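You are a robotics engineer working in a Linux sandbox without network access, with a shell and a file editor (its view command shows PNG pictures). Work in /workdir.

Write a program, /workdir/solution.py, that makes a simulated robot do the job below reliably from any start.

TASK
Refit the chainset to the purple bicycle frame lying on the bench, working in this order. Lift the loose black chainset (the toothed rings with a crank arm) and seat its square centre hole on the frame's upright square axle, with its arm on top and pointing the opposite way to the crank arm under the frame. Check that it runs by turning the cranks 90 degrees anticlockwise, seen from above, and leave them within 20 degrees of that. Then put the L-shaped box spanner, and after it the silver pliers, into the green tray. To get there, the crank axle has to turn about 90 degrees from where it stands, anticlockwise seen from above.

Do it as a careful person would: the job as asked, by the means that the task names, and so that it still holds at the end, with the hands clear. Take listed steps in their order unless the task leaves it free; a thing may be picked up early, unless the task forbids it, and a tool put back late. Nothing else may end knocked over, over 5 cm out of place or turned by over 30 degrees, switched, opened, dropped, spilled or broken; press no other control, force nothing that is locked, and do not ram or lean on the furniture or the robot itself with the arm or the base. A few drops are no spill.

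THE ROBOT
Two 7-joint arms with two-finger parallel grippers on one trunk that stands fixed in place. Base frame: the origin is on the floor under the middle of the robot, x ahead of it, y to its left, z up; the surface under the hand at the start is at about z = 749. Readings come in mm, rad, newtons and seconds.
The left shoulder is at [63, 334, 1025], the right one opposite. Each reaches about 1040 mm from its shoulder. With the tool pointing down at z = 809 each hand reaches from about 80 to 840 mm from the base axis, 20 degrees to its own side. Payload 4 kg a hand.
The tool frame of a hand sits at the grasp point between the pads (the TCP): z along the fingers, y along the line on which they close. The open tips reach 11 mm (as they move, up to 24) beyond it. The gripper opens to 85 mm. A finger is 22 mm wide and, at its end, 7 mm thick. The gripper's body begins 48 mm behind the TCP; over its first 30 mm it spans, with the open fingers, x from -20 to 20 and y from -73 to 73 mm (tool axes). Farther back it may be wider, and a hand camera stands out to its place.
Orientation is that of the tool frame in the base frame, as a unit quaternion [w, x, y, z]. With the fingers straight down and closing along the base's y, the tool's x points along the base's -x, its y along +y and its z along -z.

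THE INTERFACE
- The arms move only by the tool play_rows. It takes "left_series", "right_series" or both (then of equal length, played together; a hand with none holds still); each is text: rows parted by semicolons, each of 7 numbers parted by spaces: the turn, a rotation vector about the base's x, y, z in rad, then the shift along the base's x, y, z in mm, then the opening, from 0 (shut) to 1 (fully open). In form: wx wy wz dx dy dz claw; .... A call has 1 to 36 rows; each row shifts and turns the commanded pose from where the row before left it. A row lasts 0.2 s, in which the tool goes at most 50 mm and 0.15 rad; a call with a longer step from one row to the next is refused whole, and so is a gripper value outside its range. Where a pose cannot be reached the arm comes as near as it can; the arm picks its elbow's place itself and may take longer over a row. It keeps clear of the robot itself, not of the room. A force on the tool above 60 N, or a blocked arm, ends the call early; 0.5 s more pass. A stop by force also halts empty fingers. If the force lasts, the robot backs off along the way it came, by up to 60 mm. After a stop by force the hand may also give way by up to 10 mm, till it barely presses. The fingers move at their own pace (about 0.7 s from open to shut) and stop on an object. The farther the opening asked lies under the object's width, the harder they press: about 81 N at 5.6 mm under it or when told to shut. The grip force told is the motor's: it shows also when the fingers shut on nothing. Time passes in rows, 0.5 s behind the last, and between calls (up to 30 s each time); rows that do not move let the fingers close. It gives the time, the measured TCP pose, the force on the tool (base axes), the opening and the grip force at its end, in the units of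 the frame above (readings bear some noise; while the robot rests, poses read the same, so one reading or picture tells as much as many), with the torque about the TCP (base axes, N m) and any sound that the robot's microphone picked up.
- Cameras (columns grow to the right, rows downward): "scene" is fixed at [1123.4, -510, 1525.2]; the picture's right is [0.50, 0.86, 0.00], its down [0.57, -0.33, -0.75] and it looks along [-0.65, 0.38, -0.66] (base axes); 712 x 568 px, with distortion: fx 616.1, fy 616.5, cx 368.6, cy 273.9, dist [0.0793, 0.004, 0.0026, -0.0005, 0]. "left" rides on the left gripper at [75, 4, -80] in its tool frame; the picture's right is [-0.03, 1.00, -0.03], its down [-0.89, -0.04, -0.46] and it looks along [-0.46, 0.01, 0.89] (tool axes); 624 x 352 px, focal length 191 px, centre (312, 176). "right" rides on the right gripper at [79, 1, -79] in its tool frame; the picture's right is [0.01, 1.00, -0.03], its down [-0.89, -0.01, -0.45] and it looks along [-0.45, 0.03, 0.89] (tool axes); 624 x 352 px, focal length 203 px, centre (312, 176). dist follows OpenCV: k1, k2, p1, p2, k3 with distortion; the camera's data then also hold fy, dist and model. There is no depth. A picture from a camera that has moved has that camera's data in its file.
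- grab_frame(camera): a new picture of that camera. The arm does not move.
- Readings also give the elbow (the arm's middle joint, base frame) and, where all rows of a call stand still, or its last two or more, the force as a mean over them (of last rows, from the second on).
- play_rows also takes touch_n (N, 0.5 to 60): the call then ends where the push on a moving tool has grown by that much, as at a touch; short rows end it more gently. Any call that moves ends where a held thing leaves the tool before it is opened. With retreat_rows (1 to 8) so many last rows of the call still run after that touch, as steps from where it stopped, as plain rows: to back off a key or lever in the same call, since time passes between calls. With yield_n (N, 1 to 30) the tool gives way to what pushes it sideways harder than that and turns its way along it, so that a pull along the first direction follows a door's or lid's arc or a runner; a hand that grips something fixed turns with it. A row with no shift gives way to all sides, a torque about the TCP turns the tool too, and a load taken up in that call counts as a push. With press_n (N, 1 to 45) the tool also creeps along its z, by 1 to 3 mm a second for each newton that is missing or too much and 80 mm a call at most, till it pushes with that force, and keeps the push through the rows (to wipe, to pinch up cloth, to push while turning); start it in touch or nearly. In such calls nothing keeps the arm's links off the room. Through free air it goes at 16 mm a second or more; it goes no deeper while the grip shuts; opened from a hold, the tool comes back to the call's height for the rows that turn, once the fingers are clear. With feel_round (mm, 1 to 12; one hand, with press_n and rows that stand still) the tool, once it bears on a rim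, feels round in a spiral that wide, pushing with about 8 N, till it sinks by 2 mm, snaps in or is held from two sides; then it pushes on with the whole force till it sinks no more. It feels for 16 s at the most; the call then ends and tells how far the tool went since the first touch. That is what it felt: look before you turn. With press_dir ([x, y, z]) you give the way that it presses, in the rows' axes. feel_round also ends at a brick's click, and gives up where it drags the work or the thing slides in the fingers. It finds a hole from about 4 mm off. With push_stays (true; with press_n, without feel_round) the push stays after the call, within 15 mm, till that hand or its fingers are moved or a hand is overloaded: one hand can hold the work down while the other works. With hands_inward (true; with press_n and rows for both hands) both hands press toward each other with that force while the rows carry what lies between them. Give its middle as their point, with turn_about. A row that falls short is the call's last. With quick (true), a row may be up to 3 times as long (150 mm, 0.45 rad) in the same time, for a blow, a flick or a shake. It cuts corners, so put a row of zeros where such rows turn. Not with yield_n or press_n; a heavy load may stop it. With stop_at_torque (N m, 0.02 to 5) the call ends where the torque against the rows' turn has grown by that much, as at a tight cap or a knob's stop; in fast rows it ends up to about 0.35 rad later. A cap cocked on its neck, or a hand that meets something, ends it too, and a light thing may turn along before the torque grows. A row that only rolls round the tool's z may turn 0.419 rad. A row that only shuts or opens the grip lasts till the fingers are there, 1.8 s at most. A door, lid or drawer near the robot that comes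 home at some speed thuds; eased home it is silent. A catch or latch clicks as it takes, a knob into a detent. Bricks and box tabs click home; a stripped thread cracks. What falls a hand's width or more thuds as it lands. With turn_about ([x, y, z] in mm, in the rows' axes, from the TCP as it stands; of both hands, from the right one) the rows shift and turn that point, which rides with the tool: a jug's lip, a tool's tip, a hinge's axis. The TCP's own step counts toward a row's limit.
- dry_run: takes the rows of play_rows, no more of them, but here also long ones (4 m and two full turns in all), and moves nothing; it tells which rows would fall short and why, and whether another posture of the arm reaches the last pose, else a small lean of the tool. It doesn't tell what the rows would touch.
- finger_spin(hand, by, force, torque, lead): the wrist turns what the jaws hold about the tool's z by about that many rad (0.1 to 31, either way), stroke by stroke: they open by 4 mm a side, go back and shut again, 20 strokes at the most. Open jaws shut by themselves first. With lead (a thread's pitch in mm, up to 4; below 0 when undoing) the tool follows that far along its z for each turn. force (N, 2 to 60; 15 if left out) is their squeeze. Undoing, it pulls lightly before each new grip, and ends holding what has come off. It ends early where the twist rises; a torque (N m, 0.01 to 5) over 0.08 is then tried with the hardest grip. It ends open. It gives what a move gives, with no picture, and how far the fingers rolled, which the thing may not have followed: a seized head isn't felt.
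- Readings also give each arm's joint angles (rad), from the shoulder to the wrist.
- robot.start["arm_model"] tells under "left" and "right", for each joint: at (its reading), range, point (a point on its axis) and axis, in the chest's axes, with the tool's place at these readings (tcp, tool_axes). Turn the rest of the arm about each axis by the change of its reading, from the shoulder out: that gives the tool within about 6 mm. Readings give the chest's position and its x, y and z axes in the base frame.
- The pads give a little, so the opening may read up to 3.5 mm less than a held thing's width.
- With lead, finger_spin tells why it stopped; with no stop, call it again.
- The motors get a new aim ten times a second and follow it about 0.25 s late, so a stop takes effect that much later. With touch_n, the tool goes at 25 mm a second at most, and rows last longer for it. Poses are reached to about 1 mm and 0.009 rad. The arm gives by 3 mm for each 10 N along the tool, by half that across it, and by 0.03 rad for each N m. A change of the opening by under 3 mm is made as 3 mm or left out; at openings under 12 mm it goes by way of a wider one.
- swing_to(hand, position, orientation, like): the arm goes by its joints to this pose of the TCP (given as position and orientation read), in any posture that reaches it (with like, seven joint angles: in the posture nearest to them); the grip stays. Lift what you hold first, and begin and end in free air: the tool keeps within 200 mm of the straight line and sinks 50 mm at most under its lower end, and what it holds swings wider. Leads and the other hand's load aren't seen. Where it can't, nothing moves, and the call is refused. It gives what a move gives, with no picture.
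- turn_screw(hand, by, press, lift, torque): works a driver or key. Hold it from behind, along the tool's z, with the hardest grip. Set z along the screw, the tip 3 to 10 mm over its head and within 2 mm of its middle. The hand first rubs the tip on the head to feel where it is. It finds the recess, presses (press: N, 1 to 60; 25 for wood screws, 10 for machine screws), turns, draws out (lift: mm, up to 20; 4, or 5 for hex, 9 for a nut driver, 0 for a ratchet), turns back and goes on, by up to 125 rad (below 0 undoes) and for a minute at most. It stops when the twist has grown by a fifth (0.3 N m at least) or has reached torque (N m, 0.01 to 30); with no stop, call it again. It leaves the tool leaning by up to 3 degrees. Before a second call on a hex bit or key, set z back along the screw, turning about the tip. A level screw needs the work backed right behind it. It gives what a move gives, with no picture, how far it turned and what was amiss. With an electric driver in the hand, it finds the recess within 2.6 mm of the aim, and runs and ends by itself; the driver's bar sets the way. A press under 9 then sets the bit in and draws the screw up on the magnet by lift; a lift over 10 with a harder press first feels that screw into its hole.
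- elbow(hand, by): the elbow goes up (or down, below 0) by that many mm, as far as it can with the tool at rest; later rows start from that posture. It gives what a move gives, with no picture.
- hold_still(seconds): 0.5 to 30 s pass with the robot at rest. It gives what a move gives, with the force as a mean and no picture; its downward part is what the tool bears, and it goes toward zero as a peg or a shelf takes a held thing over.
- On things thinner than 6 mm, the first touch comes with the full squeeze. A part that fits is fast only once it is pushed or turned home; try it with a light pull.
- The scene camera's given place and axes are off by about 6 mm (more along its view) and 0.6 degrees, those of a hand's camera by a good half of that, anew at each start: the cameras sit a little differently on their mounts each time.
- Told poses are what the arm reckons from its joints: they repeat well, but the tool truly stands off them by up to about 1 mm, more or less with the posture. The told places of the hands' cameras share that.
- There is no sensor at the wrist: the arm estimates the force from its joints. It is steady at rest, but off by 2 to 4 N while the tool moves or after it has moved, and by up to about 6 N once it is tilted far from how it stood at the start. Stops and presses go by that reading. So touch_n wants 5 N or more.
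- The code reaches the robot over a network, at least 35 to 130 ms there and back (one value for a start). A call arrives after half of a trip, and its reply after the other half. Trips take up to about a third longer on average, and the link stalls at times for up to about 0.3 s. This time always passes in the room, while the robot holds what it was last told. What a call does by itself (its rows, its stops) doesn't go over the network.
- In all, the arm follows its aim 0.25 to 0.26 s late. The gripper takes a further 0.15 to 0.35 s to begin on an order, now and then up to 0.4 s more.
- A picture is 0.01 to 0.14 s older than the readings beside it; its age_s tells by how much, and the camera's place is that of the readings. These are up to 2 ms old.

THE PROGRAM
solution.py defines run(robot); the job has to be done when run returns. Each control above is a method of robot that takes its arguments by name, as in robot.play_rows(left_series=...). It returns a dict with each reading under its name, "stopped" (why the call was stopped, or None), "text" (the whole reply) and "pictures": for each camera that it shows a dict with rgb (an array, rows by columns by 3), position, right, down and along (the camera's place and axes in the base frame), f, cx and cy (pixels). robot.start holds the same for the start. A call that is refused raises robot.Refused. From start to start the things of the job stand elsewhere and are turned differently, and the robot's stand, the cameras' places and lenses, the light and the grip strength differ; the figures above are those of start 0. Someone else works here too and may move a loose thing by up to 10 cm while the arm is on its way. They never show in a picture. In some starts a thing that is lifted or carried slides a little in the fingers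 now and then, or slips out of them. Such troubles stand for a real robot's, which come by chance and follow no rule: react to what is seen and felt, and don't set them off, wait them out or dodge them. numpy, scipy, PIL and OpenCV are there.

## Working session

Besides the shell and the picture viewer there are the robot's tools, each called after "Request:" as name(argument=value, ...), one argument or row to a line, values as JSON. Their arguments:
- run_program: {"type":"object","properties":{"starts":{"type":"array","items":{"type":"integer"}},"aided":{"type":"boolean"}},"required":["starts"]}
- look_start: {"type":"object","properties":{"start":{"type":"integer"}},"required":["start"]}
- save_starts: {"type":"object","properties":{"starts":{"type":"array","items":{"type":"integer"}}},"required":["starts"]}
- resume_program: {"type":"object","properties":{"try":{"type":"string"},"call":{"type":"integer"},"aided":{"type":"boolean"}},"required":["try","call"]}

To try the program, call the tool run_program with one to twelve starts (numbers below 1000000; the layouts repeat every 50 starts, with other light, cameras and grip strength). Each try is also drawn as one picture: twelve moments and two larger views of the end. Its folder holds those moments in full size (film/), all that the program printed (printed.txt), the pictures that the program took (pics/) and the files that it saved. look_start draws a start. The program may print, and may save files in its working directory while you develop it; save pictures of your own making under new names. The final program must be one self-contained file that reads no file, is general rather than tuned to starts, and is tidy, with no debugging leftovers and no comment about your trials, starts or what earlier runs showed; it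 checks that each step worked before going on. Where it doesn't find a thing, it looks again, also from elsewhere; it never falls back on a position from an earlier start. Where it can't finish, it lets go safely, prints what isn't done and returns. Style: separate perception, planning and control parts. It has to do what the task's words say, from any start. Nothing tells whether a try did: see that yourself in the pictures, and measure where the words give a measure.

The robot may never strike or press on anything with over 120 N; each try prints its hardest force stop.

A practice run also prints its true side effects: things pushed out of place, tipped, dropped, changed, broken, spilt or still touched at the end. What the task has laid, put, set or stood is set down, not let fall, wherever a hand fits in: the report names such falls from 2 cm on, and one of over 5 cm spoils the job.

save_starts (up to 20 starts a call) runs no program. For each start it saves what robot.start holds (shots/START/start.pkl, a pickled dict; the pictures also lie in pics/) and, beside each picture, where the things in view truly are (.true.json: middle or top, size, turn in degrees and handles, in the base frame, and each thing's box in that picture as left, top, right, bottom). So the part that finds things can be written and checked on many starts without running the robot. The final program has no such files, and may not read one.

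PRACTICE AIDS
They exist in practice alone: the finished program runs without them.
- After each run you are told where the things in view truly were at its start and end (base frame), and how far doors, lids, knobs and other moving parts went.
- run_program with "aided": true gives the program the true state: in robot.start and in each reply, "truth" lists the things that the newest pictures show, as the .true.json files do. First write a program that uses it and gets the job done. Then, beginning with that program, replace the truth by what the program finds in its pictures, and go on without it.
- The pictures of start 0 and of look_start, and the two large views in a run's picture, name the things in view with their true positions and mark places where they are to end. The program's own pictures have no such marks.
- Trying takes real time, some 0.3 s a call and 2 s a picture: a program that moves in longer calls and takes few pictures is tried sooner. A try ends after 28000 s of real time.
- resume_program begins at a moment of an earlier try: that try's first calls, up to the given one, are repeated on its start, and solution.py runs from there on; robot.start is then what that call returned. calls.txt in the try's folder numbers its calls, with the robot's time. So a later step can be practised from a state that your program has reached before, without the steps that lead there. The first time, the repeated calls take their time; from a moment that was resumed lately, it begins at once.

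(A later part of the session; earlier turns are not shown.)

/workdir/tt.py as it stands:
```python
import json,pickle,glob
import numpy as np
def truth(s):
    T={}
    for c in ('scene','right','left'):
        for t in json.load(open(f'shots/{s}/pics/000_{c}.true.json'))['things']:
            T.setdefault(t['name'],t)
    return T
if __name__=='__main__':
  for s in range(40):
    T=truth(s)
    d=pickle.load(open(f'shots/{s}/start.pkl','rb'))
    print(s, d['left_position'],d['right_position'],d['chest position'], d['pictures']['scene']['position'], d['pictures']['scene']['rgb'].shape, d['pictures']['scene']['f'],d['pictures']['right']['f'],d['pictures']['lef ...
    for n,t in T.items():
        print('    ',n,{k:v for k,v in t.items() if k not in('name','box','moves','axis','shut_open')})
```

```bash
cd /workdir && mkdir -p v && cat > mont.py <<'E'
import sys,cv2,numpy as np
def mont(files,out,cols=3,scale=1.0,labels=None):
    ims=[cv2.imread(f) if isinstance(f,str) else f for f in files]
    ims=[cv2.resize(i,None,fx=scale,fy=scale,interpolation=cv2.INTER_CUBIC if scale>1 else cv2.INTER_AREA) for i in ims]
    h=max(i.shape[0] for i in ims);w=max(i.shape[1] for i in ims)
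    rows=(len(ims)+cols-1)//cols
    M=np.zeros((rows*h,cols*w,3),np.uint8)
    for k,i in enumerate(ims):
        M[k//cols*h:k//cols*h+i.shape[0],k%cols*w:k%cols*w+i.shape[1]]=i
        if labels: cv2.putText(M,str(labels[k]),(k%cols*w+4,k//cols*h+18),0,0.6,(0,255,255),2)
    cv2.imwrite(out,M)
if __name__=='__main__':
    mont(sys.argv[4:],sys.argv[1],int(sys.argv[2]),float(sys.argv[3]),[f.replace('/pics','')[-24:] for f in sys.argv[4:]])
E
python3 mont.py v/a.png 3 0.9 shots/{1,2,3,4,5,6}/pics/000_scene.png; python3 mont.py v/b.png 3 1 shots/{1,2,3,4,5,6,7,8,9}/pics/000_right.png
python3 - <<'E'
from tt import *
for s in range(40):
    T=truth(s)
    a=T['crank axle'];h=np.array(a['handles'][0])-a['pivot']
    c=T.get('chainset',{});p=T.get('pliers',{});t=T['tool tray'];b=T['box spanner']
    print(s,'axle',a['pivot'],round(np.degrees(np.arctan2(h[1],h[0]))),a['now'],'cs',c.get('centre'),c.get('yaw'),c.get('size'),'pl',p.get('centre'),p.get('yaw'),'tray',t['centre'],t['yaw'],'sp',b['centre'],b['yaw'],b['tilt'])
E
```

```text
0 axle [690.0, 84.0, 865.0] -90 0.0 cs [628.0, -167.0, 823.0] -75.0 [287.0, 196.0, 51.0] pl [551.0, -436.0, 754.0] 141.0 tray [400.0, 300.0, 769.0] 100.0 sp [355.0, -220.0, 762.0] -94.0 95
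1 axle [702.0, 182.0, 874.0] -84 4.5 cs [637.0, -63.0, 831.0] -83.0 [287.0, 196.0, 51.0] pl [395.0, -386.0, 763.0] 134.0 tray [428.0, 519.0, 778.0] -74.0 sp [379.0, -151.0, 770.0] -92.0 95
2 axle [734.0, 35.0, 873.0] -92 4.4 cs [645.0, -234.0, 831.0] -79.0 [287.0, 196.0, 51.0] pl [458.0, -446.0, 763.0] -4.0 tray [486.0, 380.0, 778.0] -103.0 sp [368.0, -252.0, 770.0] -100.0 95
3 axle [739.0, 98.0, 858.0] -85 4.4 cs None None None pl [595.0, -471.0, 747.0] -80.0 tray [504.0, 176.0, 762.0] -168.0 sp [408.0, -226.0, 755.0] -93.0 95
4 axle [721.0, 73.0, 872.0] -87 4.6 cs [650.0, -170.0, 829.0] -78.0 [287.0, 196.0, 51.0] pl [490.0, -522.0, 760.0] 40.0 tray [566.0, 244.0, 775.0] 178.0 sp [383.0, -244.0, 768.0] -94.0 95
5 axle [726.0, 144.0, 858.0] -84 4.4 cs [662.0, -103.0, 816.0] -79.0 [287.0, 196.0, 51.0] pl [625.0, -337.0, 747.0] -43.0 tray [483.0, 295.0, 762.0] -87.0 sp [400.0, -188.0, 755.0] -92.0 95
6 axle [700.0, 140.0, 878.0] -86 4.5 cs [640.0, -137.0, 833.0] -99.0 [287.0, 196.0, 51.0] pl [502.0, -356.0, 764.0] 122.0 tray [600.0, 267.0, 779.0] -134.0 sp [366.0, -180.0, 772.0] -93.0 95
7 axle [722.0, 129.0, 873.0] -85 4.5 cs [665.0, -116.0, 831.0] -103.0 [287.0, 196.0, 51.0] pl [543.0, -80.0, 762.0] 119.0 tray [576.0, 293.0, 777.0] -60.0 sp [390.0, -194.0, 770.0] -93.0 95
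8 axle [644.0, 192.0, 858.0] -80 4.5 cs [620.0, -105.0, 816.0] -72.0 [287.0, 196.0, 51.0] pl [571.0, -370.0, 747.0] 164.0 tray [453.0, 320.0, 762.0] -22.0 sp [344.0, -162.0, 755.0] -88.0 95
9 axle [651.0, 33.0, 863.0] -91 4.5 cs [558.0, -200.0, 821.0] -94.0 [287.0, 196.0, 51.0] pl [341.0, -563.0, 752.0] 45.0 tray [470.0, 205.0, 767.0] 150.0 sp [286.0, -252.0, 760.0] -100.0 95
10 axle [649.0, 64.0, 869.0] -91 0.0 cs [613.0, -178.0, 823.0] -95.0 [287.0, 196.0, 51.0] pl [500.0, -500.0, 755.0] 119.0 tray [483.0, 264.0, 770.0] -11.0 sp [310.0, -251.0, 762.0] -95.0 95
11 axle [646.0, 150.0, 863.0] -80 4.5 cs [614.0, -97.0, 820.0] -80.0 [287.0, 196.0, 51.0] pl [540.0, -343.0, 752.0] -69.0 tray [385.0, 197.0, 767.0] 11.0 sp [342.0, -201.0, 759.0] -88.0 95
12 axle [713.0, 30.0, 864.0] -92 4.5 cs [595.0, -229.0, 821.0] -96.0 [287.0, 196.0, 51.0] pl [528.0, -457.0, 753.0] -110.0 tray [575.0, 233.0, 768.0] -45.0 sp [347.0, -255.0, 760.0] -99.0 95
13 axle [668.0, -9.0, 862.0] -92 4.5 cs [567.0, -258.0, 820.0] -99.0 [287.0, 196.0, 51.0] pl [439.0, -524.0, 751.0] -71.0 tray [356.0, 48.0, 766.0] -99.0 sp [299.0, -288.0, 759.0] -101.0 95
14 axle [737.0, 90.0, 867.0] -88 4.5 cs None None None pl [464.0, -480.0, 756.0] 115.0 tray [520.0, 165.0, 771.0] 4.0 sp [388.0, -215.0, 763.0] -96.0 95
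15 axle [654.0, 126.0, 861.0] -84 4.5 cs [569.0, -137.0, 819.0] -108.0 [287.0, 196.0, 51.0] pl [520.0, -313.0, 751.0] -89.0 tray [433.0, 298.0, 766.0] -76.0 sp [329.0, -203.0, 758.0] -92.0 95
16 axle [688.0, 114.0, 872.0] -93 -0.0 cs None None None pl [412.0, -502.0, 761.0] 27.0 tray [536.0, 273.0, 776.0] -17.0 sp [340.0, -194.0, 769.0] -96.0 95
17 axle [722.0, 153.0, 866.0] -82 4.7 cs [691.0, -99.0, 824.0] -89.0 [287.0, 196.0, 51.0] pl [674.0, -310.0, 756.0] 70.0 tray [486.0, 289.0, 771.0] 27.0 sp [408.0, -170.0, 763.0] -90.0 95
18 axle [735.0, 80.0, 862.0] -87 4.5 cs [664.0, -205.0, 820.0] -82.0 [287.0, 196.0, 51.0] pl [578.0, -489.0, 751.0] 21.0 tray [553.0, 162.0, 766.0] -13.0 sp [389.0, -229.0, 759.0] -96.0 95
19 axle [681.0, 214.0, 861.0] -82 4.4 cs [637.0, -48.0, 818.0] -74.0 [287.0, 196.0, 51.0] pl [424.0, -338.0, 750.0] 143.0 tray [566.0, 378.0, 765.0] -17.0 sp [369.0, -139.0, 757.0] -90.0 95
20 axle [706.0, 57.0, 873.0] -87 4.4 cs [654.0, -189.0, 831.0] -100.0 [287.0, 196.0, 51.0] pl [469.0, -542.0, 762.0] 0.0 tray [569.0, 226.0, 777.0] -9.0 sp [360.0, -251.0, 770.0] -96.0 95
21 axle [741.0, 70.0, 860.0] -94 0.0 cs [664.0, -210.0, 815.0] -111.0 [287.0, 196.0, 51.0] pl [549.0, -397.0, 746.0] 95.0 tray [615.0, 230.0, 761.0] -160.0 sp [383.0, -224.0, 754.0] -97.0 95
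22 axle [737.0, 139.0, 860.0] -88 1.6 cs [646.0, -124.0, 818.0] -101.0 [287.0, 196.0, 51.0] pl [568.0, -433.0, 750.0] 58.0 tray [541.0, 180.0, 765.0] -178.0 sp [407.0, -187.0, 757.0] -92.0 95
23 axle [665.0, -9.0, 857.0] -92 4.5 cs [563.0, -246.0, 814.0] -101.0 [287.0, 196.0, 51.0] pl [353.0, -468.0, 746.0] -84.0 tray [553.0, 158.0, 761.0] -3.0 sp [295.0, -288.0, 753.0] -101.0 95
24 axle [751.0, 48.0, 868.0] -92 4.5 cs [665.0, -203.0, 826.0] -95.0 [287.0, 196.0, 51.0] pl [396.0, -520.0, 757.0] -162.0 tray [623.0, 194.0, 772.0] -54.0 sp [382.0, -232.0, 765.0] -100.0 95
25 axle [727.0, 138.0, 857.0] -88 0.1 cs [655.0, -130.0, 814.0] -80.0 [287.0, 196.0, 51.0] pl [642.0, -396.0, 746.0] 53.0 tray [442.0, 466.0, 761.0] -94.0 sp [403.0, -192.0, 753.0] -91.0 95
26 axle [724.0, 57.0, 869.0] -90 4.5 cs [656.0, -175.0, 826.0] -97.0 [287.0, 196.0, 51.0] pl [451.0, -516.0, 758.0] 102.0 tray [620.0, 221.0, 773.0] -45.0 sp [365.0, -237.0, 765.0] -99.0 95
27 axle [690.0, 125.0, 857.0] -89 0.0 cs [615.0, -140.0, 816.0] -99.0 [287.0, 196.0, 51.0] pl [505.0, -448.0, 747.0] -102.0 tray [464.0, 486.0, 762.0] -80.0 sp [366.0, -190.0, 755.0] -92.0 95
28 axle [697.0, 55.0, 865.0] -89 4.5 cs [644.0, -179.0, 823.0] -112.0 [287.0, 196.0, 51.0] pl [537.0, -521.0, 754.0] 179.0 tray [563.0, 170.0, 769.0] 3.0 sp [344.0, -246.0, 762.0] -97.0 95
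29 axle [730.0, 137.0, 874.0] -86 0.0 cs [682.0, -107.0, 832.0] -104.0 [287.0, 196.0, 51.0] pl [444.0, -447.0, 763.0] -158.0 tray [518.0, 251.0, 778.0] -4.0 sp [419.0, -207.0, 771.0] -90.0 95
30 axle [637.0, 162.0, 869.0] -86 0.1 cs [611.0, -116.0, 825.0] -94.0 [287.0, 196.0, 51.0] pl [505.0, -308.0, 757.0] 80.0 tray [417.0, 334.0, 772.0] 178.0 sp [329.0, -185.0, 764.0] -89.0 95
31 axle [711.0, 4.0, 860.0] -96 0.1 cs [638.0, -260.0, 818.0] -106.0 [287.0, 196.0, 51.0] pl [357.0, -583.0, 749.0] 21.0 tray [470.0, 311.0, 764.0] -69.0 sp [345.0, -281.0, 757.0] -100.0 95
32 axle [732.0, 86.0, 870.0] -84 4.5 cs [685.0, -144.0, 828.0] -71.0 [287.0, 196.0, 51.0] pl [531.0, -504.0, 759.0] -133.0 tray [532.0, 268.0, 774.0] -48.0 sp [407.0, -244.0, 767.0] -92.0 95
33 axle [703.0, 26.0, 872.0] -97 0.0 cs [608.0, -243.0, 829.0] -95.0 [287.0, 196.0, 51.0] pl [450.0, -233.0, 761.0] 10.0 tray [518.0, 275.0, 776.0] -35.0 sp [332.0, -252.0, 768.0] -101.0 95
34 axle [661.0, 142.0, 856.0] -88 0.0 cs [628.0, -120.0, 814.0] -111.0 [287.0, 196.0, 51.0] pl [453.0, -389.0, 746.0] 0.0 tray [540.0, 283.0, 761.0] 175.0 sp [340.0, -194.0, 753.0] -92.0 95
35 axle [641.0, 208.0, 865.0] -79 4.5 cs [599.0, -30.0, 823.0] -87.0 [287.0, 196.0, 51.0] pl [436.0, -433.0, 755.0] -41.0 tray [462.0, 270.0, 770.0] -158.0 sp [345.0, -150.0, 762.0] -87.0 95
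36 axle [747.0, 84.0, 871.0] -96 0.0 cs None None None pl [366.0, -446.0, 761.0] -98.0 tray [595.0, 238.0, 776.0] -28.0 sp [382.0, -201.0, 768.0] -100.0 95
37 axle [739.0, 114.0, 875.0] -85 4.5 cs [660.0, -124.0, 833.0] -104.0 [287.0, 196.0, 51.0] pl [456.0, -401.0, 765.0] 120.0 tray [477.0, 296.0, 780.0] 129.0 sp [408.0, -211.0, 772.0] -94.0 95
38 axle [663.0, 88.0, 869.0] -88 4.5 cs [603.0, -149.0, 827.0] -101.0 [287.0, 196.0, 51.0] pl [532.0, -420.0, 758.0] 43.0 tray [501.0, 243.0, 773.0] -52.0 sp [315.0, -217.0, 766.0] -95.0 95
39 axle [714.0, -9.0, 864.0] -96 0.1 cs [617.0, -246.0, 822.0] -98.0 [287.0, 196.0, 51.0] pl [456.0, -609.0, 753.0] -23.0 tray [509.0, 359.0, 768.0] 95.0 sp [344.0, -290.0, 761.0] -101.0 95
```

View /workdir/v/a.png

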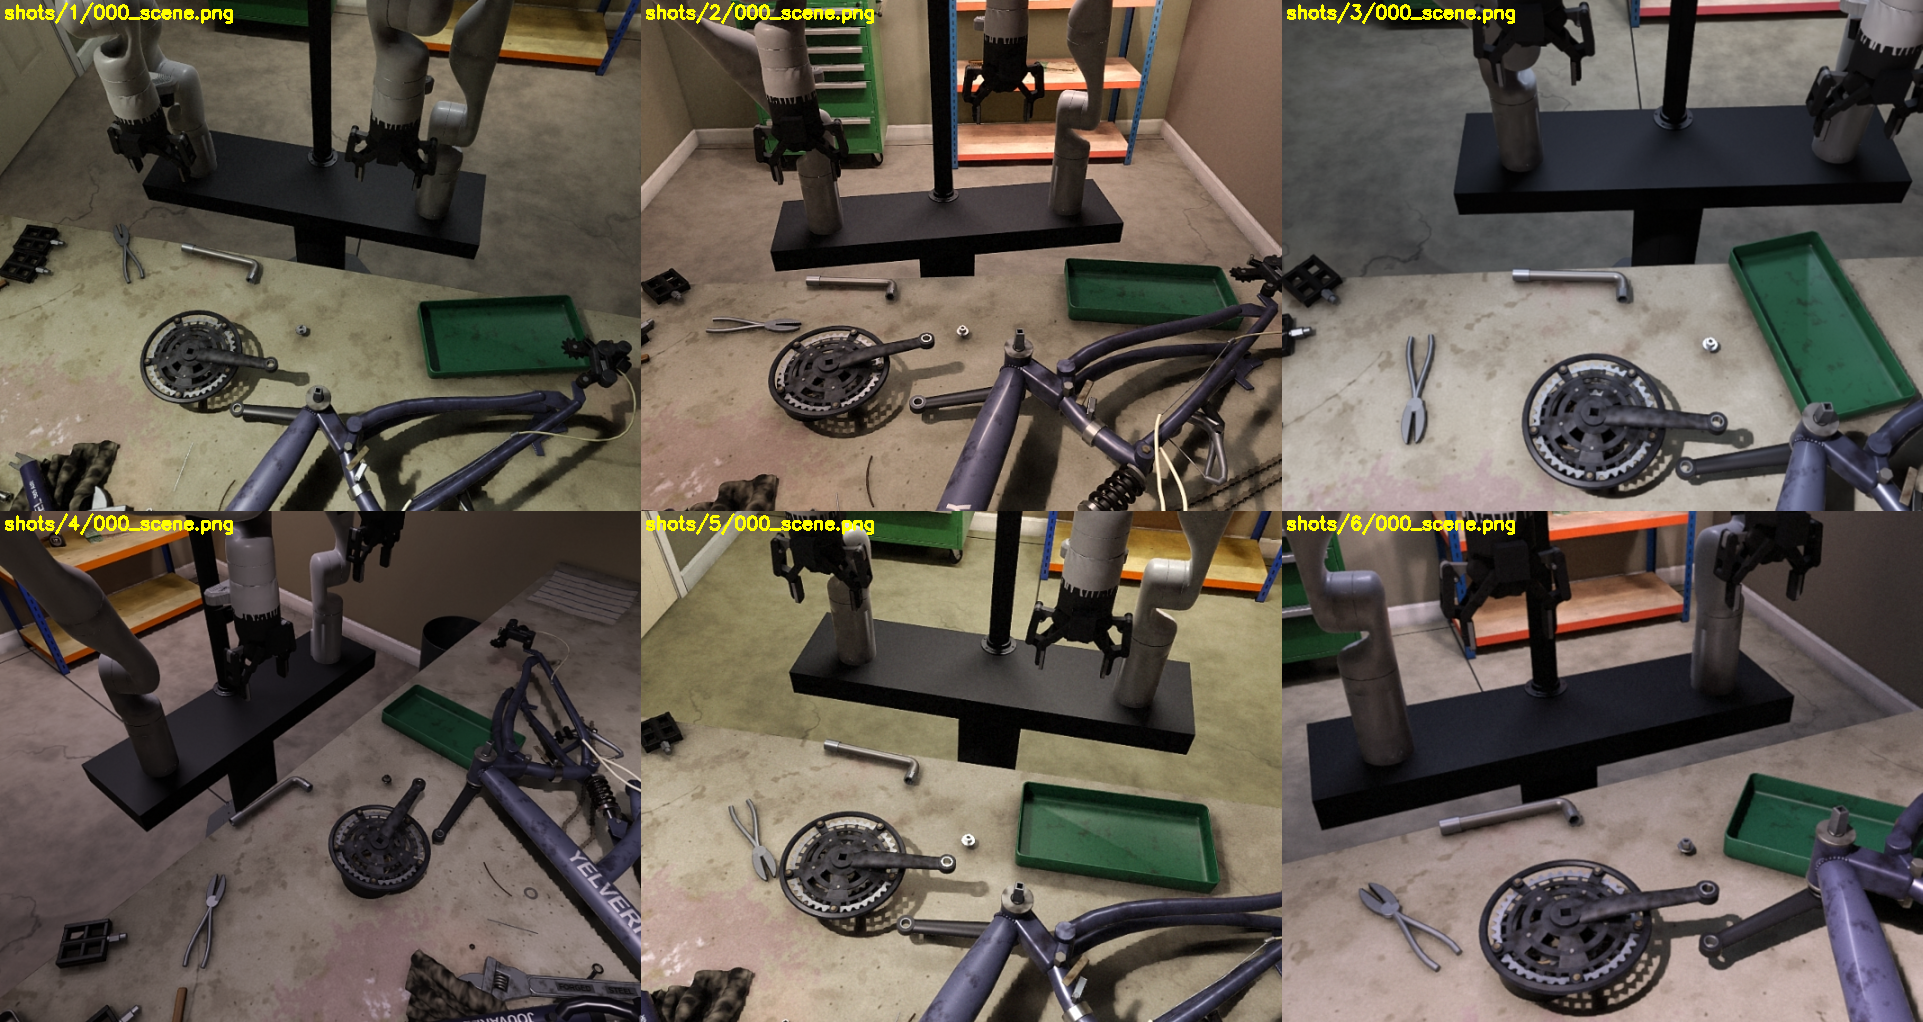

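View /workdir/v/b.png

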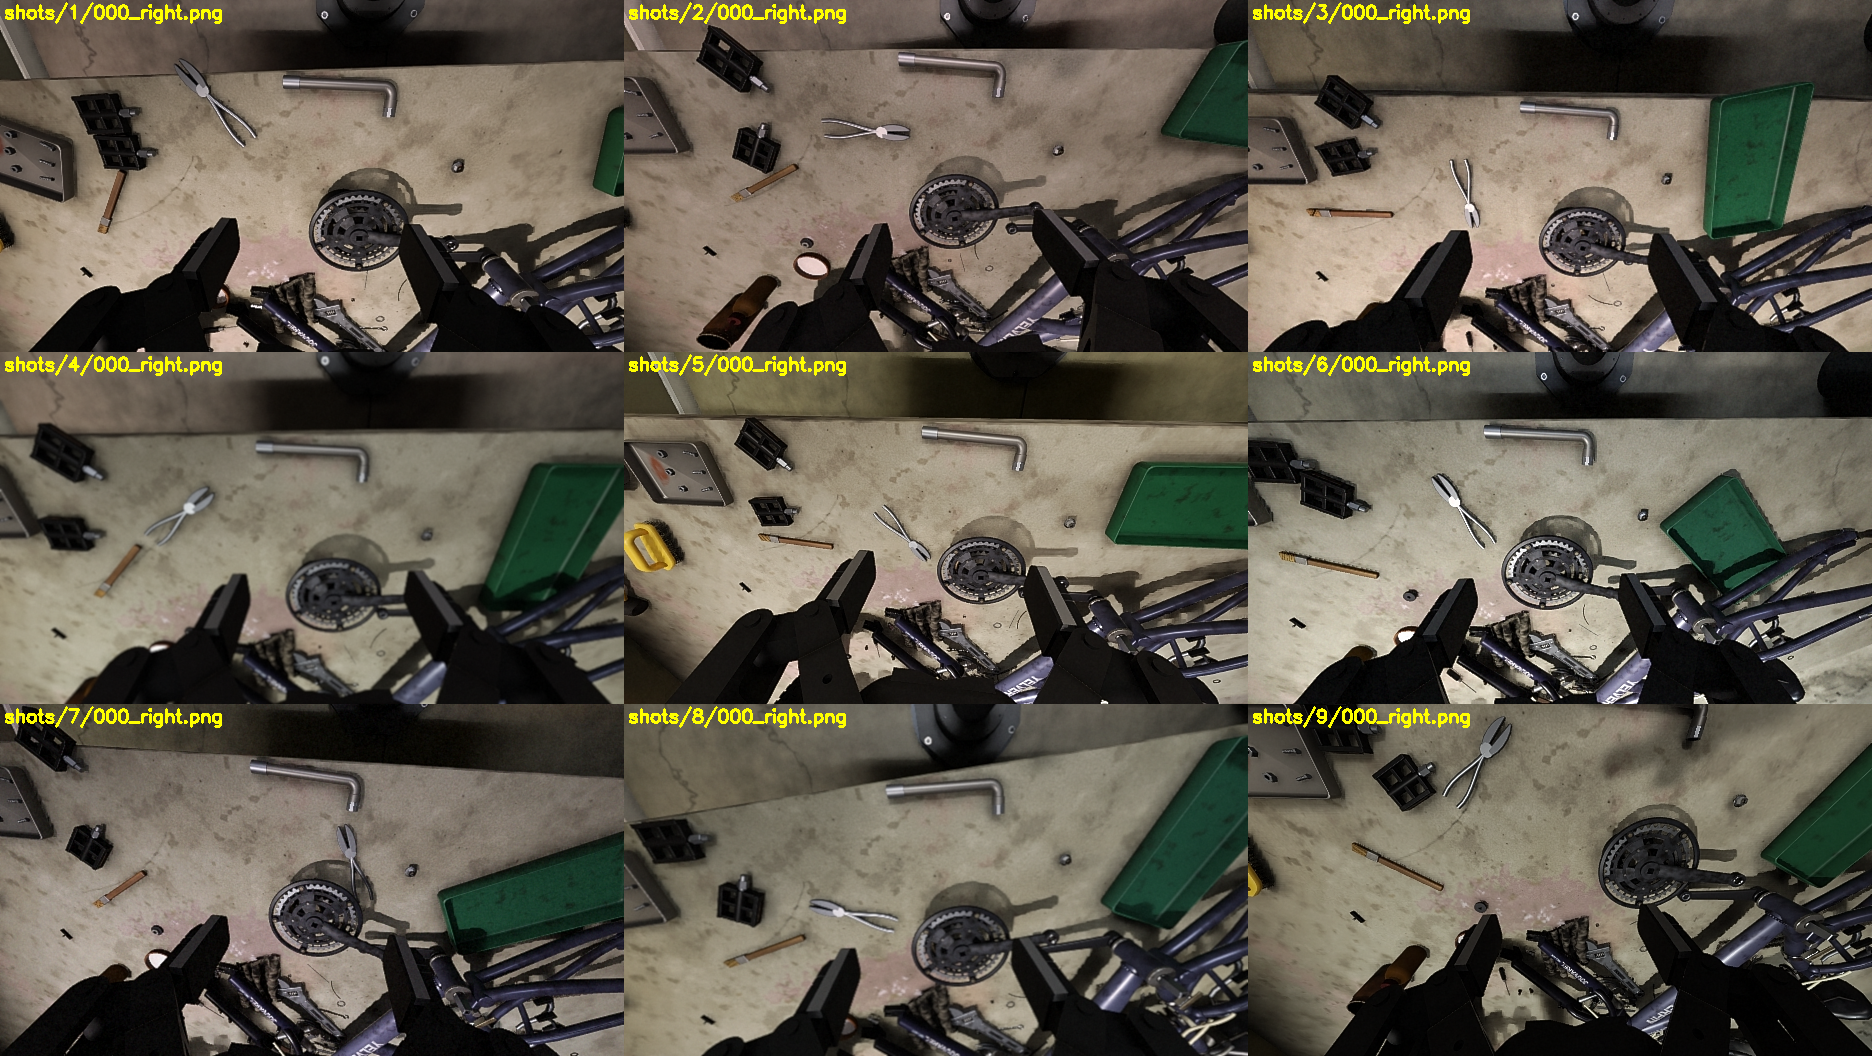

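```bash
cd /workdir && cat > base.py <<'E'
import numpy as np, pickle, time
from scipy.spatial.transform import Rotation as Rot
def quat2R(q): return Rot.from_quat([q[1],q[2],q[3],q[0]]).as_matrix()
def R2quat(R):
    x,y,z,w=Rot.from_matrix(R).as_quat(); return [float(w),float(x),float(y),float(z)]
def toolR(heading,tilt=0.0):
    """tool x points along heading (deg) and up by tilt; z down and toward heading"""
    h=np.radians(heading);t=np.radians(tilt)
    d=np.array([np.cos(h),np.sin(h),0]);up=np.array([0,0,1.])
    x=d*np.cos(t)+up*np.sin(t); z=d*np.sin(t)-up*np.cos(t)
    return np.c_[x,np.cross(z,x),z]
class X:
    def __init__(s,robot):
        s.r=robot;s.last=robot.start;s.claw={'left':1.,'right':1.};s.shots=[]
    def pose(s,h): return np.array(s.last[h+'_position']),quat2R(s.last[h+'_orientation'])
    def rows(s,h,rows,**k):
        txt='; '.join(' '.join('%.5f'%v for v in r) for r in rows)
        s.last=s.r.play_rows(**{h+'_series':txt},**k); s.show(h); return s.last
    def show(s,h):
        L=s.last
        print('t',L['time_s'],h,L[h+'_position'],L[h+'_orientation'],'F',L[h+'_contact_force'],'T',L[h+'_torque'],'op',L[h+'_opening'],L[h+'_grasp_force'],'q',L[h+'_joint angles'],L['stopped'],list(L.get('pictures',{})))
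    def move(s,h,p,R=None,claw=None,step=45,**k):
        p0,R0=s.pose(h)
        if R is None:R=R0
        if claw is not None:s.claw[h]=claw
        w=Rot.from_matrix(R@R0.T).as_rotvec();d=np.array(p)-p0
        n=max(1,int(np.ceil(max(np.linalg.norm(d)/step,np.linalg.norm(w)/0.14))))
        print('move to',np.round(p,1))
        rows=[[*(w/n),*(d/n),s.claw[h]]]*n
        while rows:
            r=s.rows(h,rows[:36],**k);rows=rows[36:]
            if r['stopped']:break
        return r
    def snap(s,cam,tag=''):
        r=s.r.grab_frame(camera=cam)
        p=dict(r['pictures'][cam]);p['tag']=tag;p['cam']=cam
        p['read']={k:v for k,v in s.last.items() if k not in('pictures','truth')}
        p['truth']=r.get('truth')
        s.shots.append(p);return r
    def save(s):
        pickle.dump(s.shots,open('shots.pkl','wb'))
def things(r):
    t=r['truth']
    if isinstance(t,dict):t=t.get('things',t)
    return {a['name']:a for a in t}
E
cat > e1.py <<'E'
def run(robot):
    x=X(robot);T=things(robot.start)
    print(dir(robot))
    ax=np.array(T['crank axle']['pivot']);c=T['chainset']
    a=np.radians(c['yaw']+180);d=np.array([np.cos(a),np.sin(a),0])
    hub=np.array(c['centre'])-45.5*d;hub[2]=c['foot_top_z'][1]-12
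    print('hub',hub)
    x.move('right',[350,-450,1100])
    R=toolR(-90,30)
    r=x.move('left',ax+[0,50,160],R);print(r['text']);r=x.snap('left','axle');print(r['text'],r.keys())
    x.move('left',ax+[0,50,70],R);x.snap('left','axle')
    x.move('left',ax+[0,27,60],R);x.snap('left','axle')
    x.move('left',ax+[-60,27,70],R);x.snap('left','axle')
    x.move('left',ax+[-120,27,70],R);x.snap('left','axle')
    x.move('left',ax+[-110,27,10],R);x.snap('left','axle')
    x.move('left',ax+[-110,27,100],R)
    R=toolR(c['yaw'],30)
    n=np.array([-d[1],d[0],0])
    for off in (d*80+[0,0,150],d*27+[0,0,90],d*27+[0,0,40],d*70+[0,0,40],d*70+n*60+[0,0,40],d*70+n*130+[0,0,40],d*70+n*190+[0,0,40],d*70+n*190+[0,0,-30]):
        x.move('left',hub+off,R);x.snap('left','cs')
    x.snap('scene')
    x.move('left',hub+d*70+n*190+[0,0,100],R)
    x.save()
E
cat base.py e1.py > solution.py
```

```text
(no output)
```

Request:
run_program(
  starts=[0],
  aided=true,
)

```text
start 0: the program ran to its end; ended at 25 s after 32 calls; force stops 0; side effects: none; picture: runs/003_start0/film.png
truly, at the start (base frame, mm): crank axle middle [690.0, 44.0, 816.0], turned to 0.0 degrees (shut 0.0, open 360.0); box spanner middle [355.0, -220.0, 762.0], turned -94.0 degrees; tool tray middle [400.0, 300.0, 769.0], turned 100.0 degrees; pliers middle [551.0, -436.0, 754.0], turned 141.0 degrees; chainset middle [628.0, -167.0, 823.0], turned -75.0 degrees; crank bolt middle [512.0, 17.0, 761.0], turned -86.0 degrees; duct tape middle [646.0, -235.0, 773.0], turned -75.0 degrees
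truly, at the end (base frame, mm): crank axle middle [690.0, 44.0, 816.0], turned to 0.0 degrees (shut 0.0, open 360.0); box spanner middle [355.0, -220.0, 762.0], turned -94.0 degrees; tool tray middle [400.0, 300.0, 769.0], turned 100.0 degrees; pliers middle [551.0, -436.0, 754.0], turned 141.0 degrees; chainset middle [628.0, -167.0, 823.0], turned -75.0 degrees; duct tape middle [646.0, -235.0, 773.0], turned -75.0 degrees; crank bolt middle [512.0, 17.0, 761.0], turned -86.0 degrees; pliers handle middle [549.0, -444.0, 754.0], turned to -0.0 degrees (shut -6.0, open 32.0); spare pedal middle [368.0, -665.0, 760.0], turned -1.0 degrees; spare pedal platform middle [367.0, -721.0, 760.0], turned to 0.0 degrees (shut 0.0, open 360.0); lock nut middle [838.0, -223.0, 752.0], turned -128.0 degrees
truly, parts that move: crank axle turns from 0 (shut) to 360 (open) degrees: 0 at the start, 0 to 0 on the way, 0 at the end; pliers handle turns from -6 (shut) to 32 (open) degrees: -0 at the start, -0 to -0 on the way, -0 at the end; spare pedal platform turns from 0 (shut) to 360 (open) degrees: 0 at the start, 0 to 0 on the way, 0 at the end; swing arm turns from 0 (shut) to 4 (open) degrees: -0 at the start, -0 to -0 on the way, -0 at the end; ninth length of chain turns from -100 (shut) to 100 (open) degrees: -0 at the start, -0 to -0 on the way, -0 at the end; eighth length of chain turns from -100 (shut) to 100 (open) degrees: 0 at the start, 0 to 0 on the way, 0 at the end; tenth length of chain turns from -100 (shut) to 100 (open) degrees: -0 at the start, -0 to -0 on the way, -0 at the end; seventh length of chain turns from -100 (shut) to 100 (open) degrees: 0 at the start, 0 to 0 on the way, 0 at the end
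 to [570. 111. 935.]
t 10.0 left [569.8, 111.5, 934.6] [0.184, 0.684, -0.681, 0.185] F [1.0, -0.4, -0.8] T [0.15, 0.11, -0.14] op 85.3 0.0 q [0.194, 0.621, 0.12, 1.504, -0.691, 1.075, 1.824] None []
move to [580. 111. 875.]
t 11.4 left [580.6, 110.8, 874.6] [0.182, 0.684, -0.683, 0.181] F [-0.6, 0.2, 0.9] T [0.01, -0.08, -0.04] op 85.3 0.1 q [0.175, 0.726, 0.087, 1.522, -0.717, 0.972, 1.897] None []
move to [580. 111. 965.]
t 12.7 left [579.9, 111.3, 965.7] [-0.185, -0.681, 0.685, -0.182] F [1.2, -0.3, 0.0] T [0.16, 0.17, -0.07] op 85.3 0.0 q [0.199, 0.613, 0.136, 1.408, -0.661, 1.171, 1.768] None []
move to [ 619.1 -133.7  986. ]
t 14.4 left [618.7, -133.4, 986.0] [0.155, 0.768, -0.586, 0.204] F [0.7, 2.6, 0.7] T [-0.27, 0.25, -0.11] op 85.3 0.0 q [0.646, 0.792, 0.234, 1.0, -0.614, 1.054, 1.018] None []
move to [ 632.8 -184.9  926. ]
t 15.5 left [633.3, -185.5, 926.3] [0.157, 0.765, -0.589, 0.207] F [-0.2, -0.3, -0.9] T [-0.05, 0.08, -0.09] op 85.3 0.1 q [0.681, 0.948, 0.215, 0.878, -0.621, 0.993, 0.983] None []
move to [ 632.8 -184.9  876. ]
t 16.6 left [632.8, -183.6, 875.7] [0.162, 0.766, -0.587, 0.205] F [-0.9, 1.2, -0.3] T [-0.12, -0.15, 0.07] op 85.3 0.0 q [0.677, 0.993, 0.213, 0.949, -0.682, 0.902, 1.063] None []
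move to [ 621.7 -143.3  876. ]
t 18.3 left [621.5, -144.9, 876.0] [0.157, 0.767, -0.588, 0.205] F [-0.4, 0.0, 0.6] T [0.02, 0.05, -0.06] op 85.3 0.0 q [0.641, 0.911, 0.18, 1.121, -0.688, 0.831, 1.154] None []
move to [ 563.7 -158.9  876. ]
t 19.4 left [564.1, -158.6, 876.4] [0.155, 0.767, -0.587, 0.207] F [-0.9, -0.5, -0.3] T [0.06, -0.12, -0.06] op 85.3 0.2 q [0.712, 0.82, 0.152, 1.316, -0.695, 0.7, 1.148] None []
move to [ 496.1 -177.   876. ]
t 20.5 left [495.3, -176.8, 875.7] [0.158, 0.766, -0.588, 0.206] F [0.7, 1.9, -1.2] T [-0.19, 0.16, -0.2] op 85.3 0.0 q [0.82, 0.74, 0.148, 1.494, -0.733, 0.579, 1.134] None []
move to [ 438.1 -192.5  876. ]
t 21.6 left [438.4, -193.0, 876.8] [0.158, 0.766, -0.588, 0.206] F [0.0, 2.4, -1.4] T [-0.24, 0.02, -0.2] op 85.3 0.0 q [0.916, 0.684, 0.134, 1.606, -0.731, 0.483, 1.072] None []
move to [ 438.1 -192.5  806. ]
t 22.6 left [438.0, -192.8, 806.0] [0.158, 0.765, -0.589, 0.206] F [-0.7, 0.7, 0.0] T [-0.03, -0.05, 0.01] op 85.3 0.3 q [0.815, 0.806, -0.026, 1.648, -0.805, 0.304, 1.211] None []
move to [ 438.1 -192.5  936. ]
t 24.8 left [439.1, -191.0, 934.5] [0.157, 0.766, -0.589, 0.203] F [-0.3, 1.8, 0.5] T [-0.28, 0.02, -0.06] op 85.3 0.0 q [0.97, 0.606, 0.229, 1.538, -0.649, 0.641, 0.956] None []
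```

```bash
cd /workdir && ls runs/003_start0 runs/003_start0/pics | head -60; head -c 5000 runs/003_start0/printed.txt; head -5 runs/003_start0/calls.txt | cut -c1-300
cat > sv.py <<'E'
import pickle,sys,cv2
from mont import mont
S=pickle.load(open(sys.argv[1]+'/shots.pkl','rb'))
idx=[int(a) for a in sys.argv[5:]] or range(len(S))
mont([S[i]['rgb'][...,::-1].copy() for i in idx],sys.argv[2],int(sys.argv[3]),float(sys.argv[4]),[f"{i} {S[i]['tag']}" for i in idx])
E
python3 sv.py runs/003_start0 v/a.png 2 1.5 0 1 2 3 4 5;python3 sv.py runs/003_start0 v/b.png 2 1.5 7 8 9 11 12 13
```

```text
runs/003_start0:
calls.txt
film
film.png
pics
printed.txt
shots.pkl
solution.py

runs/003_start0/pics:
000_left.json
000_left.png
000_right.json
000_right.png
000_scene.json
000_scene.png
004_left.json
004_left.png
006_left.json
006_left.png
008_left.json
008_left.png
010_left.json
010_left.png
012_left.json
012_left.png
015_left.json
015_left.png
018_left.json
018_left.png
020_left.json
020_left.png
023_left.json
023_left.png
025_left.json
025_left.png
027_left.json
027_left.png
029_left.json
029_left.png
031_left.json
031_left.png
034_left.json
034_left.png
035_scene.json
035_scene.png
['Refused', '__class__', '__copy__', '__deepcopy__', '__delattr__', '__dict__', '__dir__', '__doc__', '__eq__', '__firstlineno__', '__format__', '__ge__', '__getattr__', '__getattribute__', '__getstate__', '__gt__', '__hash__', '__init__', '__init_subclass__', '__le__', '__lt__', '__module__', '__ne__', '__new__', '__reduce__', '__reduce_ex__', '__repr__', '__setattr__', '__sizeof__', '__static_attributes__', '__str__', '__subclasshook__', '__weakref__', '_answer', '_n', 'start']
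hub [ 639.77626655 -210.9496251   836.        ]
move to [ 350 -450 1100]
t 2.5 right [349.5, -451.1, 1099.7] [0.002, 0.0, 1.0, 0.002] F [0.8, -0.6, 0.5] T [0.1, 0.1, -0.02] op 85.3 0.0 q [-1.648, 0.393, -1.703, 1.656, 0.384, 1.538, 3.063] None []
move to [ 690.  134. 1025.]
t 5.5 left [690.7, 134.7, 1024.4] [-0.185, -0.683, 0.683, -0.184] F [-0.2, 0.4, 0.6] T [-0.14, -0.21, -0.02] op 85.3 0.0 q [0.106, 0.857, 0.138, 0.744, -0.632, 1.545, 1.571] None []
time_s: 5.5
left_position: [690.7, 134.7, 1024.4]
left_orientation: [-0.185, -0.683, 0.683, -0.184]
left_contact_force: [-0.2, 0.4, 0.6]
left_torque: [-0.14, -0.21, -0.02]
left_opening: 85.3
left_grasp_force: 0.0
left_joint angles: [0.106, 0.857, 0.138, 0.744, -0.632, 1.545, 1.571]
left_elbow: [376.9, 300.9, 1300.1]
right_position: [349.7, -450.4, 1099.9]
right_orientation: [0.001, 0.0, 1.0, 0.0]
right_contact_force: [0.8, -1.2, 0.2]
right_torque: [0.22, 0.17, -0.08]
right_opening: 85.3
right_grasp_force: 0.0
right_joint angles: [-1.641, 0.387, -1.698, 1.656, 0.384, 1.538, 3.061]
right_elbow: [37.0, -482.1, 1417.1]
left joints allow a turn about the tool's z of: [1.571, -4.712]
chest position: [-0.1, -0.1, 1024.5]
chest axes: [[1.0, 0.0, 0.0], [0.0, 1.0, 0.0], [0.0, 0.0, 1.0]]
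taken dict_keys(['stopped', 'text', 'taken', 'truth', 'pictures'])
move to [690. 134. 935.]
t 6.8 left [689.1, 133.2, 935.6] [-0.181, -0.682, 0.685, -0.182] F [-1.3, 1.3, 0.9] T [-0.09, -0.12, 0.13] op 85.3 0.0 q [0.127, 0.894, 0.15, 0.951, -0.654, 1.34, 1.71] None []
move to [690. 111. 925.]
t 7.7 left [690.8, 111.8, 925.1] [0.184, 0.685, -0.681, 0.183] F [-0.3, 1.7, -1.0] T [-0.25, 0.09, -0.11] op 85.3 0.0 q [0.155, 0.911, 0.141, 0.953, -0.661, 1.307, 1.682] None []
move to [630. 111. 935.]
t 8.9 left [629.4, 110.1, 934.8] [-0.181, -0.681, 0.685, -0.183] F [0.5, -1.2, 0.2] T [0.14, -0.06, -0.15] op 85.3 0.0 q [0.175, 0.747, 0.115, 1.251, -0.654, 1.178, 1.754] None []
move to [570. 111. 935.]
t 10.0 left [569.8, 111.5, 934.6] [0.184, 0.684, -0.681, 0.185] F [1.0, -0.4, -0.8] T [0.15, 0.11, -0.14] op 85.3 0.0 q [0.194, 0.621, 0.12, 1.504, -0.691, 1.075, 1.824] None []
move to [580. 111. 875.]
t 11.4 left [580.6, 110.8, 874.6] [0.182, 0.684, -0.683, 0.181] F [-0.6, 0.2, 0.9] T [0.01, -0.08, -0.04] op 85.3 0.1 q [0.175, 0.726, 0.087, 1.522, -0.717, 0.972, 1.897] None []
move to [580. 111. 965.]
t 12.7 left [579.9, 111.3, 965.7] [-0.185, -0.681, 0.685, -0.182] F [1.2, -0.3, 0.0] T [0.16, 0.17, -0.07] op 85.3 0.0 q [0.199, 0.613, 0.136, 1.408, -0.661, 1.171, 1.768] None []
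move to [ 619.1 -133.7  986. ]
t 14.4 left [618.7, -133.4, 986.0] [0.155, 0.768, -0.586, 0.204] F [0.7, 2.6, 0.7] T [-0.27, 0.25, -0.11] op 85.3 0.0 q [0.646, 0.792, 0.234, 1.0, -0.614, 1.054, 1.018] None []
move to [ 632.8 -184.9  926. ]
t 15.5 left [633.3, -185.5, 926.3] [0.157, 0.765, -0.589, 0.207] F [-0.2, -0.3, -0.9] T [-0.05, 0.08, -0.09] op 85.3 0.1 q [0.681, 0.948, 0.215, 0.878, -0.621, 0.993, 0.983] None []
move to [ 632.8 -184.9  876. ]
t 16.6 left [632.8, -183.6, 875.7] [0.162, 0.766, -0.587, 0.205] F [-0.9, 1.2, -0.3] T [-0.12, -0.15, 0.07] op 85.3 0.0 q [0.677, 0.993, 0.213, 0.949, -0.682, 0.902, 1.063] None []
move to [ 621.7 -143.3  876. ]
t 18.3 left [621.5, -144.9, 876.0] [0.157, 0.767, -0.588, 0.205] F [-0.4, 0.0, 0.6] T [0.02, 0.05, -0.06] op 85.3 0.0 q [0.641, 0.911, 0.18, 1.121, -0.688, 0.831, 1.154] None []
move to [ 563.7 -158.9  876. ]
t 19.4 left [564.1, -158.6, 876.4] [0.155, 0.767, -0.587, 0.207] F [-0.9, -0.5, -0.3] T [0.06, -0.12, -0.06] op 85.3 0.2 q [0.712, 0.82, 0.152, 1.316, -0.695, 0.7, 1.148] None []
move to [ 496.1 -177.   876. ]
t 20.5 left [495.3, -176.8, 875.7] [0.158, 0.766, -0.588, 0.206] F [0.7, 1.9, -1.2] T [-0.19, 0.16, -0.2] op 85.3 0.0 q [0.82, 0.74, 0.148, 1.494, -0.733, 0.579, 1.134] None []
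move to [ 438.1 -192.5  876. ]
t 21.6 left [438.4, -193.0, 876.8] [0.158, 0.766, -0.588, 0.206] F [0.0, 2.4, -1.4] T [-0.24, 0.02, -0.2] op 85.3 0.0 q [0.916, 0.684, 0.134, 1.606, -0.731, 0.483, 1.072] None []
move to [ 438.1 -192.5  806. ]
t 22.6 left [438.0, -192.8, 806.0] [0.158, 0.765, -0.589, 0.206] F [-0.7, 0.7, 0.0] T [-0.03, -0.05, 0.01] op 85.3 0.3 q [0.815, 0.806, -0.026, 1.648, -0.805, 0.304, 1.211] None []
move to [ 438.1 -192.5  936. ]
t 24.8 left [439.1, -191.0, 934.5] [0.157, 0.766, -0.589, 0.203] F [-0.3, 1.8, 0.5] T [-0.28, 0.02, -0.06] op 85.3 0.0 q [0.97, 0.606, 0.229, 1.538, -0.649, 0.641, 0.956] None []
1 2.5 s play_rows
2 5.5 s play_rows
3 5.6 s grab_frame
4 6.8 s play_rows
5 6.9 s grab_frame
```

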